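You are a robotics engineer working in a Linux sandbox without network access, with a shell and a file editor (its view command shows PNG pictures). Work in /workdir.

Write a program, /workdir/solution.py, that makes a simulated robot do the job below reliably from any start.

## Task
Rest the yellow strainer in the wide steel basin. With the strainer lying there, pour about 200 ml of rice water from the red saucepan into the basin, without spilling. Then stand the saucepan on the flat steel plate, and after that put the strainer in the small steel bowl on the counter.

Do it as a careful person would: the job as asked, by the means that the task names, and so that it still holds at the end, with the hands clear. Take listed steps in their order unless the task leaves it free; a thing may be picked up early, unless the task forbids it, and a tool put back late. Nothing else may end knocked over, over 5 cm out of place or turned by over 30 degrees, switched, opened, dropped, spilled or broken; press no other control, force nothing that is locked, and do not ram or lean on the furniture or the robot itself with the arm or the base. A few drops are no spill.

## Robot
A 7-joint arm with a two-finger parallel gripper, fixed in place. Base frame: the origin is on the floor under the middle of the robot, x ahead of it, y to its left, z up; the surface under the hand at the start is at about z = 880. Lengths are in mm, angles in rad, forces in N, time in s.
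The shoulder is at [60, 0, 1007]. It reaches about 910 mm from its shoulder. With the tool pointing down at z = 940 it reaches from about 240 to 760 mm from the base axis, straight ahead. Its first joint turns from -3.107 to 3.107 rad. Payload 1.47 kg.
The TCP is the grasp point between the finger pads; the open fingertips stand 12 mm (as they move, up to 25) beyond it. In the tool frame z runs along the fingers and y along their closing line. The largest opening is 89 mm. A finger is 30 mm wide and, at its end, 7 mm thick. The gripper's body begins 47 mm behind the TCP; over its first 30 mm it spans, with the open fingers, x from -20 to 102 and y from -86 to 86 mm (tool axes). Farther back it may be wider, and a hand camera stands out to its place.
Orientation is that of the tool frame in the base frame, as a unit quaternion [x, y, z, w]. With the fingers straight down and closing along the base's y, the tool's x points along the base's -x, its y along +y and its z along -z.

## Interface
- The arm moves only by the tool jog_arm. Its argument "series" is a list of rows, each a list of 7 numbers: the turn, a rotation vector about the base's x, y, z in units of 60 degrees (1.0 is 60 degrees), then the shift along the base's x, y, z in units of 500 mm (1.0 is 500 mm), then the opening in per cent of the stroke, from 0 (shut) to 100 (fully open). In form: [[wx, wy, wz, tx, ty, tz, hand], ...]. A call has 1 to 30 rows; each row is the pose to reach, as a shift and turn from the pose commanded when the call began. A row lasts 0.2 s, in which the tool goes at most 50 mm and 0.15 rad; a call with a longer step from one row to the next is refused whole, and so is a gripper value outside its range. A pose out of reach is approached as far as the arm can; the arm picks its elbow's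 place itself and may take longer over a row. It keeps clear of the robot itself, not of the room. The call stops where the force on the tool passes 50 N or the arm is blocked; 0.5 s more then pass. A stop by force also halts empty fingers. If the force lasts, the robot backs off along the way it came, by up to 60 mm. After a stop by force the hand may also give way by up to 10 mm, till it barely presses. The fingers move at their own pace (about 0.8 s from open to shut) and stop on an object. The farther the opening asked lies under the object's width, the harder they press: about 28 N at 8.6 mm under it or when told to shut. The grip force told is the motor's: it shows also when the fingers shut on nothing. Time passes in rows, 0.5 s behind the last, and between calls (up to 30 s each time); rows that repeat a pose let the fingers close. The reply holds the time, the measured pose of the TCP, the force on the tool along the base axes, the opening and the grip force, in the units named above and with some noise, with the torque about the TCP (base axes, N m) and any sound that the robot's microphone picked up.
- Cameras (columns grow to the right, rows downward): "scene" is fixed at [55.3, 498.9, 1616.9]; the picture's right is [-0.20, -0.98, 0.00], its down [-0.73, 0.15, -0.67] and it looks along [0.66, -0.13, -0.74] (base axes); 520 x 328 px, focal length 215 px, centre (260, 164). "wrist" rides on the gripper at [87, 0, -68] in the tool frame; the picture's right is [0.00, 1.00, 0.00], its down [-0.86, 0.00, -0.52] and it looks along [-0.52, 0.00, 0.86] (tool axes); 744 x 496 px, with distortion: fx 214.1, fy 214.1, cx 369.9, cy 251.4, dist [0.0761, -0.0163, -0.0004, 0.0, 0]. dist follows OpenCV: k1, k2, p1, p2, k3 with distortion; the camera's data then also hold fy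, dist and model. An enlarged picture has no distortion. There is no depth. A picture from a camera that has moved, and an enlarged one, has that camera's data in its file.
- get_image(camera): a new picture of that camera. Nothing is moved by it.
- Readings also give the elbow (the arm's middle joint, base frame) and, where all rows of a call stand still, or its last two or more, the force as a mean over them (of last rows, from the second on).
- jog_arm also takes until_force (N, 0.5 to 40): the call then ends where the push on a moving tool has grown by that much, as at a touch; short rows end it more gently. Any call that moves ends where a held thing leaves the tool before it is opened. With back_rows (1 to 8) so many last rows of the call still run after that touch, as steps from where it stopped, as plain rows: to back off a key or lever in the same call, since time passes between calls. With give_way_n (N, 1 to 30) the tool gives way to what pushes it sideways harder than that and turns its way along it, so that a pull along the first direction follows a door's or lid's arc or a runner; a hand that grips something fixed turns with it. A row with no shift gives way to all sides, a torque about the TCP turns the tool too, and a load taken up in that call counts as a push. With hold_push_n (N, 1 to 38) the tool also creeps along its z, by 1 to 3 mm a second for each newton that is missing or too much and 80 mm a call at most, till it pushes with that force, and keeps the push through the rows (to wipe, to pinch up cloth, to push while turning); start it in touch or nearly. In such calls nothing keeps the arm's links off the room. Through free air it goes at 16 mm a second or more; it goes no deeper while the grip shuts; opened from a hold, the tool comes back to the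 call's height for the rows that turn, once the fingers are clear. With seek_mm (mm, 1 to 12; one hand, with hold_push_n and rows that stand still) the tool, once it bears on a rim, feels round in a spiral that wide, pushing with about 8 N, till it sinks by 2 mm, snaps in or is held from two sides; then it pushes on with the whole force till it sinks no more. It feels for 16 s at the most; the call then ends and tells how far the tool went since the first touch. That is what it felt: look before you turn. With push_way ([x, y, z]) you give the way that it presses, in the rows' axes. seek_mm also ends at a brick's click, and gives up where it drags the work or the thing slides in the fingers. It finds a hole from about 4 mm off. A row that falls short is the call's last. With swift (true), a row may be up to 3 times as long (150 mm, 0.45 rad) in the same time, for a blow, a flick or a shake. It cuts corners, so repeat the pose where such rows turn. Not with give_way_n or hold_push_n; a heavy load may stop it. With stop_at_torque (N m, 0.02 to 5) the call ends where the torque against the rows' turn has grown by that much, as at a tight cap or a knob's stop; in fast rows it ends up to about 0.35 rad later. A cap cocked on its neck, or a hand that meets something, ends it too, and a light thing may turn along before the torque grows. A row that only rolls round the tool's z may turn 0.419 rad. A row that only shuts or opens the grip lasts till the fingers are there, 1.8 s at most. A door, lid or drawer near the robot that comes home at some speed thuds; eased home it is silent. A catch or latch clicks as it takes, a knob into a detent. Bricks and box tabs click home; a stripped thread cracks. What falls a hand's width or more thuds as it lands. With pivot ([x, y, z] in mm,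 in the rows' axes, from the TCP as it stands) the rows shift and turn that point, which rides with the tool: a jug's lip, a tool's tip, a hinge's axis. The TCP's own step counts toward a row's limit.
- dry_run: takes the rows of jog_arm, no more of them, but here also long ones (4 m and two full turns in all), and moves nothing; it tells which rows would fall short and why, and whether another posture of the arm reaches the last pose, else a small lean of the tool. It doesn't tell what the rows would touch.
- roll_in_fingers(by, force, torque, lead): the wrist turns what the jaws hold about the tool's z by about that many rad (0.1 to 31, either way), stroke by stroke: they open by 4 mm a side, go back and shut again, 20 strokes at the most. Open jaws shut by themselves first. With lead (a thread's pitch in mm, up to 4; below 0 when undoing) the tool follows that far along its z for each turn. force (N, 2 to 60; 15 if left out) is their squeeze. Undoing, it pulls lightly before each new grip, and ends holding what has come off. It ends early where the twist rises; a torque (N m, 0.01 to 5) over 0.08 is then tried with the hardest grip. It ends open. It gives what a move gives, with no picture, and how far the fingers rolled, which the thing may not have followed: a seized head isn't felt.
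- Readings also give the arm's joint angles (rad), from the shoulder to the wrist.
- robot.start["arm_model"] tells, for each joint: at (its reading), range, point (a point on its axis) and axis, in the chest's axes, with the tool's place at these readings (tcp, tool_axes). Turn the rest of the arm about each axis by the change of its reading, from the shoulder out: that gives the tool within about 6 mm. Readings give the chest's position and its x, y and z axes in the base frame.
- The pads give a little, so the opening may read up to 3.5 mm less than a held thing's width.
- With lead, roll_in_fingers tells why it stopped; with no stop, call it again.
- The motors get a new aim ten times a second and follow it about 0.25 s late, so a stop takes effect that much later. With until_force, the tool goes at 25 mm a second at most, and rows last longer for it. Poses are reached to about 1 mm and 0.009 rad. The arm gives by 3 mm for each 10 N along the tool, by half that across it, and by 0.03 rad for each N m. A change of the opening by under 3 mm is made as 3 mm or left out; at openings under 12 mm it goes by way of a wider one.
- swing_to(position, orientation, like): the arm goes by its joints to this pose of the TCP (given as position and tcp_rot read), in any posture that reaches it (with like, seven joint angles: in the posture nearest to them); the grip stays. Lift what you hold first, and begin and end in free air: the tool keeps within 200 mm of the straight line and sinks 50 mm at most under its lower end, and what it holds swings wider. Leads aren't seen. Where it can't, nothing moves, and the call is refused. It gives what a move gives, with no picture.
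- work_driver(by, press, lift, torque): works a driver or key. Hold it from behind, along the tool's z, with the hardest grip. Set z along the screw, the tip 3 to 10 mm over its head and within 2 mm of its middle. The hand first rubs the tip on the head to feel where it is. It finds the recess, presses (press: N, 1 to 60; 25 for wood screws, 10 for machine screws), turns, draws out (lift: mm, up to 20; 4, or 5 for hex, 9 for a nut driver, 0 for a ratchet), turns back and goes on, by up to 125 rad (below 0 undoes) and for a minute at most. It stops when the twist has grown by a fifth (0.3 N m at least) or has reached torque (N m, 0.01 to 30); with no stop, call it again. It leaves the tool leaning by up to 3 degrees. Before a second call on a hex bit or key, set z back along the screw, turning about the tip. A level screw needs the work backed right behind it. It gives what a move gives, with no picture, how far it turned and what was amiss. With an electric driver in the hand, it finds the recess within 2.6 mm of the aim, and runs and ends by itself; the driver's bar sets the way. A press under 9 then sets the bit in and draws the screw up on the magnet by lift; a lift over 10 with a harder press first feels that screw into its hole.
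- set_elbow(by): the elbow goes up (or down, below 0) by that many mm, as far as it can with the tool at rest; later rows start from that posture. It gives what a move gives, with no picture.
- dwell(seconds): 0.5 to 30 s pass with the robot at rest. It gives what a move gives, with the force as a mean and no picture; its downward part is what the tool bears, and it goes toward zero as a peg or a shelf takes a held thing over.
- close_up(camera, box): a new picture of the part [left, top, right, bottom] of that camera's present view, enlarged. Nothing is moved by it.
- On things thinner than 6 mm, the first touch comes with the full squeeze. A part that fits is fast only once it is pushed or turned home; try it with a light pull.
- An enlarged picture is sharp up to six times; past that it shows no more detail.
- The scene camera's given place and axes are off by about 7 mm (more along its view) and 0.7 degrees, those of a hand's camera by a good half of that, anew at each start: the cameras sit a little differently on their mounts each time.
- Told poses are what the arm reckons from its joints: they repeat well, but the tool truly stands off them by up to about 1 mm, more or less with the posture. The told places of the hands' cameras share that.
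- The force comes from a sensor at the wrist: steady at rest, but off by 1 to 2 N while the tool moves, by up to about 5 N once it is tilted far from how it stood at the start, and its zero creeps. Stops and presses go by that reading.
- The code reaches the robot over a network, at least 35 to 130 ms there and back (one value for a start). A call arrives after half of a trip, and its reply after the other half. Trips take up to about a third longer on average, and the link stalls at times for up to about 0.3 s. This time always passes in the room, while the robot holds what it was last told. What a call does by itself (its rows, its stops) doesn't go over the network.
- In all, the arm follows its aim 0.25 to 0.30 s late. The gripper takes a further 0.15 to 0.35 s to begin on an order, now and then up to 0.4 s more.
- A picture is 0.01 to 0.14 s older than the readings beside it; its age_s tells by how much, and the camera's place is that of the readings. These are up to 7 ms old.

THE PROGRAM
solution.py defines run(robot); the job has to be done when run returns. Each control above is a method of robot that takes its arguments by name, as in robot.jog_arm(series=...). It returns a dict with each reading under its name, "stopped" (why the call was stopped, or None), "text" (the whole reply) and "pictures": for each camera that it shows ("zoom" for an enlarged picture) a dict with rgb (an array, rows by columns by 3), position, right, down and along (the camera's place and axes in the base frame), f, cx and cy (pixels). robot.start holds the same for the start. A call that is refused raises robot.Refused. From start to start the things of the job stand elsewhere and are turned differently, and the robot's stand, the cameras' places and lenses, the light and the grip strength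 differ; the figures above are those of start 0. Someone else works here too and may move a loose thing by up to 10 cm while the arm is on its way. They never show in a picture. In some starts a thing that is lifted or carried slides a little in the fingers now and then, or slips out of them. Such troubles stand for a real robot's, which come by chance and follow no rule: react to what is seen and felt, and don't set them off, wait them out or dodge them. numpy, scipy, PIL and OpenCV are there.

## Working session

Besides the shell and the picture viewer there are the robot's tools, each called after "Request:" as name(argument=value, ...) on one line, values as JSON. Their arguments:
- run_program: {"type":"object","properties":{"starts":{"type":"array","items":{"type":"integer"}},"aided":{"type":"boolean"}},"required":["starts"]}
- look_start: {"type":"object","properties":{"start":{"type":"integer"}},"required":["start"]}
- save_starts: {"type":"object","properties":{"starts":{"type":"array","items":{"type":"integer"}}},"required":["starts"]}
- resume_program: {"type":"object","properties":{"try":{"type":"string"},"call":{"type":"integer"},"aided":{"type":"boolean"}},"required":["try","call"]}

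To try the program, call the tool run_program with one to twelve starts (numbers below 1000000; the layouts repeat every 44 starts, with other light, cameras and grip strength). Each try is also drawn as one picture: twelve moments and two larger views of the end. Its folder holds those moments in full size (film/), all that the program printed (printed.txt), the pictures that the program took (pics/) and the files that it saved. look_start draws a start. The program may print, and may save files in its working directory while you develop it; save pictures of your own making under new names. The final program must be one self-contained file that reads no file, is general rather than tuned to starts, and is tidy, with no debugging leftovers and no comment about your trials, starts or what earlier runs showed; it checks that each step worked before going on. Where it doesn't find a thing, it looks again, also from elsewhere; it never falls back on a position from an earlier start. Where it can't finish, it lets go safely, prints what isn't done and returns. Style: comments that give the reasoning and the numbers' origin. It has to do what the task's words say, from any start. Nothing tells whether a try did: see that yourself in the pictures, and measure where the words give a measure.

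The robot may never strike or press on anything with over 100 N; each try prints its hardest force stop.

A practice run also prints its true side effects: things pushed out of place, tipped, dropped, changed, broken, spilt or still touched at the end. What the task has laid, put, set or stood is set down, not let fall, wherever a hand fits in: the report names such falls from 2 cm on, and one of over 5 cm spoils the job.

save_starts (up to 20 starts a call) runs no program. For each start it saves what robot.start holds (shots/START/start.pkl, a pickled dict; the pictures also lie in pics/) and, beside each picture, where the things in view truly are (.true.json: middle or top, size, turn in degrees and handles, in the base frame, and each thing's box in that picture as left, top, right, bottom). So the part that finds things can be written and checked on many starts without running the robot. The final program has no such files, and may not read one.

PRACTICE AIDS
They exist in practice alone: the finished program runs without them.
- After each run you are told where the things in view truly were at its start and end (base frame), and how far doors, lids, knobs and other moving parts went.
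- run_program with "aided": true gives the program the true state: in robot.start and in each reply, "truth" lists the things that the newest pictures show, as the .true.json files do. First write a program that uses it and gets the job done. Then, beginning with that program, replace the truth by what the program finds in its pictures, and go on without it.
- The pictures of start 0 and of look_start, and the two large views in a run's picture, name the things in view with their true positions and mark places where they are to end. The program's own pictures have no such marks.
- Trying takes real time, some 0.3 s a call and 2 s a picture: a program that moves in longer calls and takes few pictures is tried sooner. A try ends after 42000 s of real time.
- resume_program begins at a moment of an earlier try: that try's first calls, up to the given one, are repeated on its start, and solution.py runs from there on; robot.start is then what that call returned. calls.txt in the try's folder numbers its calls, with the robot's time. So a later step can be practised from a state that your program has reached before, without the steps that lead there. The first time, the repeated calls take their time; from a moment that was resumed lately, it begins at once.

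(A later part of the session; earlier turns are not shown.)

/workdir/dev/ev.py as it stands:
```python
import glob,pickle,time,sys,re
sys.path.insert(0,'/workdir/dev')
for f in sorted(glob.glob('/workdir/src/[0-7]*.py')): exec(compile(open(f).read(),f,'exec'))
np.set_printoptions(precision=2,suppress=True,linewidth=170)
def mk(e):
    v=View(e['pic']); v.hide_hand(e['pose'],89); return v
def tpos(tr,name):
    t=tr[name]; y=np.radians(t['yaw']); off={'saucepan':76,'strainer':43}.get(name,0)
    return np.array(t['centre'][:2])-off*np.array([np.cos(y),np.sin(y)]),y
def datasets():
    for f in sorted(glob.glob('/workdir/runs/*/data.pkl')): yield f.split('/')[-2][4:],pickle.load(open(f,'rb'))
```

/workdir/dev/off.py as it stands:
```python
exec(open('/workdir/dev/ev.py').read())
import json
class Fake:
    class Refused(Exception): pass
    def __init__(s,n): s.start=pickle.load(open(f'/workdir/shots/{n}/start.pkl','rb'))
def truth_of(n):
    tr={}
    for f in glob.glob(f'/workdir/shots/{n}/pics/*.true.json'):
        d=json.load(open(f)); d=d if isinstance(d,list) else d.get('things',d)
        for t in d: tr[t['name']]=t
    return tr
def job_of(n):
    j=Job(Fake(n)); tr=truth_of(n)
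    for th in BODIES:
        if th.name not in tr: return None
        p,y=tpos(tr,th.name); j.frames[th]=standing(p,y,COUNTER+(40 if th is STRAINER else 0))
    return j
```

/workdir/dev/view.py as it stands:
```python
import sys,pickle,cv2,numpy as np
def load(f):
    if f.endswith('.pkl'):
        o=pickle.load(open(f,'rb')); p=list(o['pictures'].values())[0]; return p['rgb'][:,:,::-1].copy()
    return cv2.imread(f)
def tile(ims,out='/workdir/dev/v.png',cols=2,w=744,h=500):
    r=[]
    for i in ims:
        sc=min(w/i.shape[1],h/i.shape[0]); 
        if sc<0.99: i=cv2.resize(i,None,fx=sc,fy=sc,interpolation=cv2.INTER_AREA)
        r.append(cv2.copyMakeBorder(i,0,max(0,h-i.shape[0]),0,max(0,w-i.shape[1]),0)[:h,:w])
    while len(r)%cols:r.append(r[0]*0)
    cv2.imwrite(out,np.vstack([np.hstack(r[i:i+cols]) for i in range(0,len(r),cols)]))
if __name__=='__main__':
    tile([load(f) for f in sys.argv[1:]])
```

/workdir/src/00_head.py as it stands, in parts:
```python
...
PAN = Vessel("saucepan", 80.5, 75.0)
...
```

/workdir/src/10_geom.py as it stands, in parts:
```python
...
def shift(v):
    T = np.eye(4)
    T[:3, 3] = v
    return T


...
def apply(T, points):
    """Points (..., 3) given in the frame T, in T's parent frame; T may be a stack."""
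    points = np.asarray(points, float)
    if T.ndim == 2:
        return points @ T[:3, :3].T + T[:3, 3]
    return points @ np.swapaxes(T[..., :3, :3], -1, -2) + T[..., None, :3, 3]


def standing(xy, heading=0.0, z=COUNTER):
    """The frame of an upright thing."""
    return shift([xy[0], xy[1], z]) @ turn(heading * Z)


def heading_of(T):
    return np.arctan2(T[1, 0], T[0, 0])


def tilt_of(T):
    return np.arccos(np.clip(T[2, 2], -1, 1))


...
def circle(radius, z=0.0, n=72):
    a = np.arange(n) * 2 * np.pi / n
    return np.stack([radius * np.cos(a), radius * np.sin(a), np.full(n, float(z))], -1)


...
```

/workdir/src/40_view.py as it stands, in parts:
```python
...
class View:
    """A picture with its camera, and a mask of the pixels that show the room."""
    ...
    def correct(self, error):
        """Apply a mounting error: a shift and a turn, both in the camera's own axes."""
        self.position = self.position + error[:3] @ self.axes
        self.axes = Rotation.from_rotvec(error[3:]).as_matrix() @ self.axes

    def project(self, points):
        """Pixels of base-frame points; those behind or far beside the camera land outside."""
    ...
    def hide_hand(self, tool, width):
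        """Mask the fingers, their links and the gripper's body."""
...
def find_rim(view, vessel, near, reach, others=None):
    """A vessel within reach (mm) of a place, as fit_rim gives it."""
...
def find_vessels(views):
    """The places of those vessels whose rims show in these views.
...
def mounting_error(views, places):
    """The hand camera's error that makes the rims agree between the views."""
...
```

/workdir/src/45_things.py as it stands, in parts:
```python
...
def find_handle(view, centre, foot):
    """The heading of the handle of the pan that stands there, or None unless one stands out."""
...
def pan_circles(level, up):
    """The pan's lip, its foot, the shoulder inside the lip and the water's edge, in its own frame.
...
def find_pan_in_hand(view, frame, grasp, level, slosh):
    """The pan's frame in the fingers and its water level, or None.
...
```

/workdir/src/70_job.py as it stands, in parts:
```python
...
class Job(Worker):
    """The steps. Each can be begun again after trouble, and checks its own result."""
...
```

View /workdir/runs/031_start34/film.png

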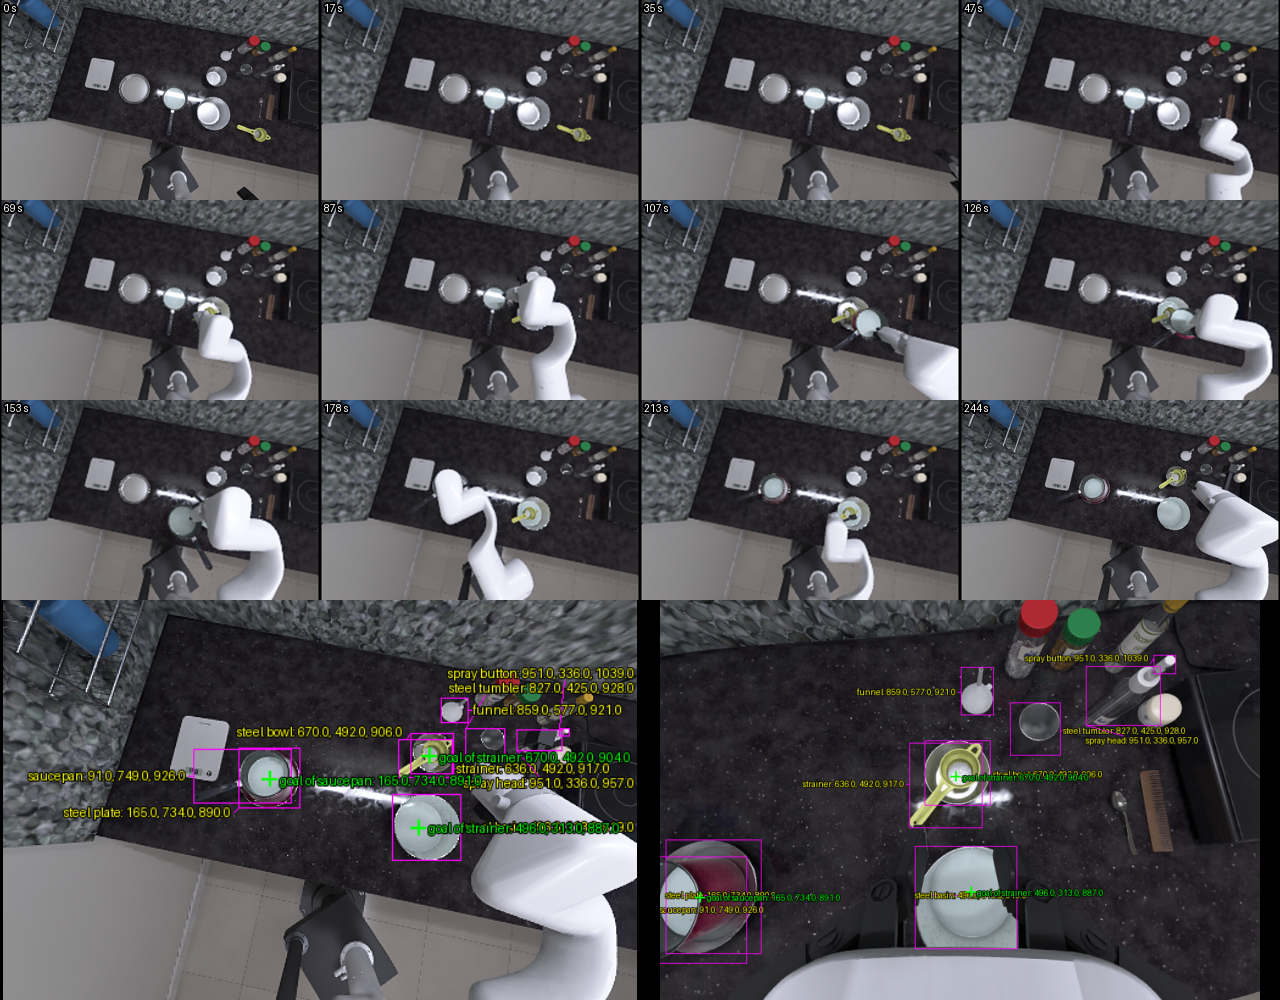

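```bash
cd /workdir; cat > dev/t30.py <<'P'
# levels from an unaided run's own pictures
exec(open('/workdir/dev/off.py').read())
from view import tile
j0=Job(Fake(0)); p0=j0.first_picture
def cam(p):
    T=np.eye(4); T[:3,:3]=Rotation.from_matrix(np.array([p['right'],p['down'],p['along']]).T).as_matrix(); T[:3,3]=p['position']; return T
M=np.linalg.inv(cam(p0))@j0.first_pose
ims=[]
for r in sorted(glob.glob(f'/workdir/runs/{sys.argv[1]}')):
    calls=[l.split() for l in open(r+'/calls.txt') if l[0].isdigit()]
    gi=[i for i,c in enumerate(calls) if c[3]=='get_image']
    fs=[f for f in sorted(glob.glob(r+'/pics/*.png')) if '/000_' not in f]; assert len(fs)==len(gi)
    P=[]
    for f,i in zip(fs,gi):
        if 'wrist' in f:
            p=json.load(open(f[:-3]+'json')); p['rgb']=cv2.imread(f)[...,::-1]; p['tool']=cam(p)@M; p['t']=float(calls[i][1])
            dt=np.diff([float(c[1]) for c in calls[i-6:i]]); p['gauge']=i>6 and all(c[3]=='jog_arm' for c in calls[i-6:i]) and np.median(dt)<1.7; p['dw']=calls[i-2][3]=='dwell'; P.append(p)
    def V(p,w,err=np.zeros(6)):
        v=View(p); v.correct(err); v.hide_hand(p['tool'],w); return v
    vs=[V(p,89) for p in P[:4]]; pl=find_vessels(vs); err=mounting_error(vs,pl)
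    g=[i for i,p in enumerate(P) if p['gauge']]
    a=max(i for i,p in enumerate(P) if p['dw'] and i<g[0]); b=min(i for i,p in enumerate(P) if p['dw'] and i>g[-1])
    v=V(P[a-2],89,err); c=find_rim(v,PAN,pl[PAN],125)[0]; F=standing(c,find_handle(v,c,0))
    f=find_pan_in_hand(V(P[a-1],33,err),F,shift([72,0,46]),37,.05); L0=f[1]; out=[]; lev=35.5
    grasp=np.linalg.inv(F)@shift(-25*Z)@P[a]['tool']; G=[]
    for i in range(a,b):
        p=P[i]; v=V(p,5.5,err); f=find_pan_in_hand(v,p['tool']@np.linalg.inv(grasp),grasp,lev,.01 if p['gauge'] else .15)
        if f:
            grasp=np.linalg.inv(f[0])@p['tool']; last=f[0]
            if p['gauge']:
                lev=f[1]; G.append(lev); out.append(f"{p['t']:.0f}s L{lev:.1f} t{np.degrees(tilt_of(f[0])):.1f} z{grasp[2,3]:.0f}")
                im=p['rgb'][...,::-1].copy(); [cv2.circle(im,tuple(int(x) for x in u.round()),1,(0,0,255),-1) for u in v.project(apply(f[0],pan_circles(f[1],f[0][2,:3]))[[0,3]][:,::3]).reshape(-1,2)]; ims.append(im)
    f=find_pan_in_hand(V(P[b],33,err),standing(last[:2,3],heading_of(last),884),shift([72,0,46]),lev,.05); L1=f[1] if f else np.nan
    print(r.split('/')[-1],f'standing {L0:.1f}->{L1:.1f} = {(L0-L1)*12.6:.0f} ml | gauge {(G[0]-G[-1])*15.8:.0f} ml |',*out,flush=True)
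if len(sys.argv)>2: tile(ims)
P
cd dev; python3 t30.py '031_*'
```

```text
031_start32 standing 37.7->22.2 = 196 ml | gauge 188 ml | 146s L35.7 t13.6 z45 171s L23.8 t14.9 z43
031_start33 standing 37.1->20.7 = 208 ml | gauge 201 ml | 128s L35.9 t13.5 z47 152s L23.2 t14.3 z47
031_start34 standing 37.1->20.6 = 208 ml | gauge 236 ml | 118s L35.5 t15.3 z49 143s L20.6 t16.2 z50
031_start35 standing 37.6->22.9 = 186 ml | gauge 167 ml | 156s L33.3 t12.8 z45 180s L22.8 t13.2 z45
031_start36 standing 37.1->23.1 = 177 ml | gauge 202 ml | 138s L43.2 t17.0 z51 162s L30.4 t16.2 z52
031_start37 standing 37.7->22.2 = 195 ml | gauge 212 ml | 124s L35.7 t14.5 z50 148s L22.2 t14.8 z50
031_start38 standing 36.7->21.9 = 186 ml | gauge 167 ml | 132s L34.9 t13.7 z46 156s L24.3 t14.0 z45
031_start39 standing 37.3->22.7 = 184 ml | gauge 178 ml | 139s L36.9 t13.9 z48 163s L25.6 t14.0 z48
031_start40 standing 38.4->20.6 = 225 ml | gauge 173 ml | 159s L33.8 t13.4 z49 182s L22.8 t13.0 z48
031_start41 standing 37.1->22.3 = 186 ml | gauge 0 ml | 161s L32.5 t19.2 z59
031_start42 standing 37.7->23.1 = 185 ml | gauge 213 ml | 128s L36.1 t13.4 z50 152s L22.6 t13.9 z50
031_start43 standing 37.4->22.9 = 183 ml | gauge 205 ml | 123s L35.7 t13.6 z42 148s L22.7 t14.3 z41
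```

```bash
cd /workdir && cmp solution.py dev/solution_031.py && echo same && python3 -m py_compile solution.py && wc -l solution.py && ls && ls -d */031* 2>/dev/null; find . -maxdepth 3 -type d -name '*031*' | head -20; grep -nE "open\(|pickle|truth|np\.save|imwrite|import " solution.py
```

```text
same
1699 solution.py
__pycache__
dev
pics
runs
shots
solution.py
src
start0
runs/031_start32
runs/031_start33
runs/031_start34
runs/031_start35
runs/031_start36
runs/031_start37
runs/031_start38
runs/031_start39
runs/031_start40
runs/031_start41
runs/031_start42
runs/031_start43
./runs/031_start42
./runs/031_start35
./runs/031_start40
./runs/031_start41
./runs/031_start34
./runs/031_start36
./runs/031_start38
./runs/031_start39
./runs/031_start43
./runs/031_start37
./runs/031_start33
./runs/031_start32
11:from collections import namedtuple
12:from itertools import chain
14:import cv2
15:import numpy as np
16:from scipy.optimize import least_squares
17:from scipy.spatial.transform import Rotation
```

```bash
cd /workdir && ls runs/031_start32 runs/031_start32/film && for s in $(seq 32 43); do echo -n "$s: "; cat runs/031_start$s/printed.txt | tr '\n' ' '; echo; done; python3 -c "
from PIL import Image; import glob
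for f in sorted(glob.glob('runs/031_start32/*.png')+glob.glob('runs/031_start32/film/*')): 
    try: print(f, Image.open(f).size)
    except Exception as e: print(f)
"
```

```text
runs/031_start32:
calls.txt
film
film.png
pics
printed.txt
solution.py

runs/031_start32/film:
00_0s.png
01_18s.png
02_38s.png
03_57s.png
04_78s.png
05_95s.png
06_112s.png
07_135s.png
08_165s.png
09_197s.png
10_233s.png
11_266s.png
32: Done, with about 198 ml poured. 
33: Done, with about 234 ml poured. 
34: Done, with about 259 ml poured. 
35: Done, with about 226 ml poured. 
36: Done, with about 193 ml poured. 
37: Done, with about 194 ml poured. 
38: Done, with about 212 ml poured. 
39: Done, with about 188 ml poured. 
40: Done, with about 187 ml poured. 
41: Done, with about 205 ml poured. 
42: Done, with about 217 ml poured. 
43: Done, with about 205 ml poured. 
runs/031_start32/film.png (1280, 1000)
runs/031_start32/film/00_0s.png (640, 400)
runs/031_start32/film/01_18s.png (640, 400)
runs/031_start32/film/02_38s.png (640, 400)
runs/031_start32/film/03_57s.png (640, 400)
runs/031_start32/film/04_78s.png (640, 400)
runs/031_start32/film/05_95s.png (640, 400)
runs/031_start32/film/06_112s.png (640, 400)
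runs/031_start32/film/07_135s.png (640, 400)
runs/031_start32/film/08_165s.png (640, 400)
runs/031_start32/film/09_197s.png (640, 400)
runs/031_start32/film/10_233s.png (640, 400)
runs/031_start32/film/11_266s.png (640, 400)
```

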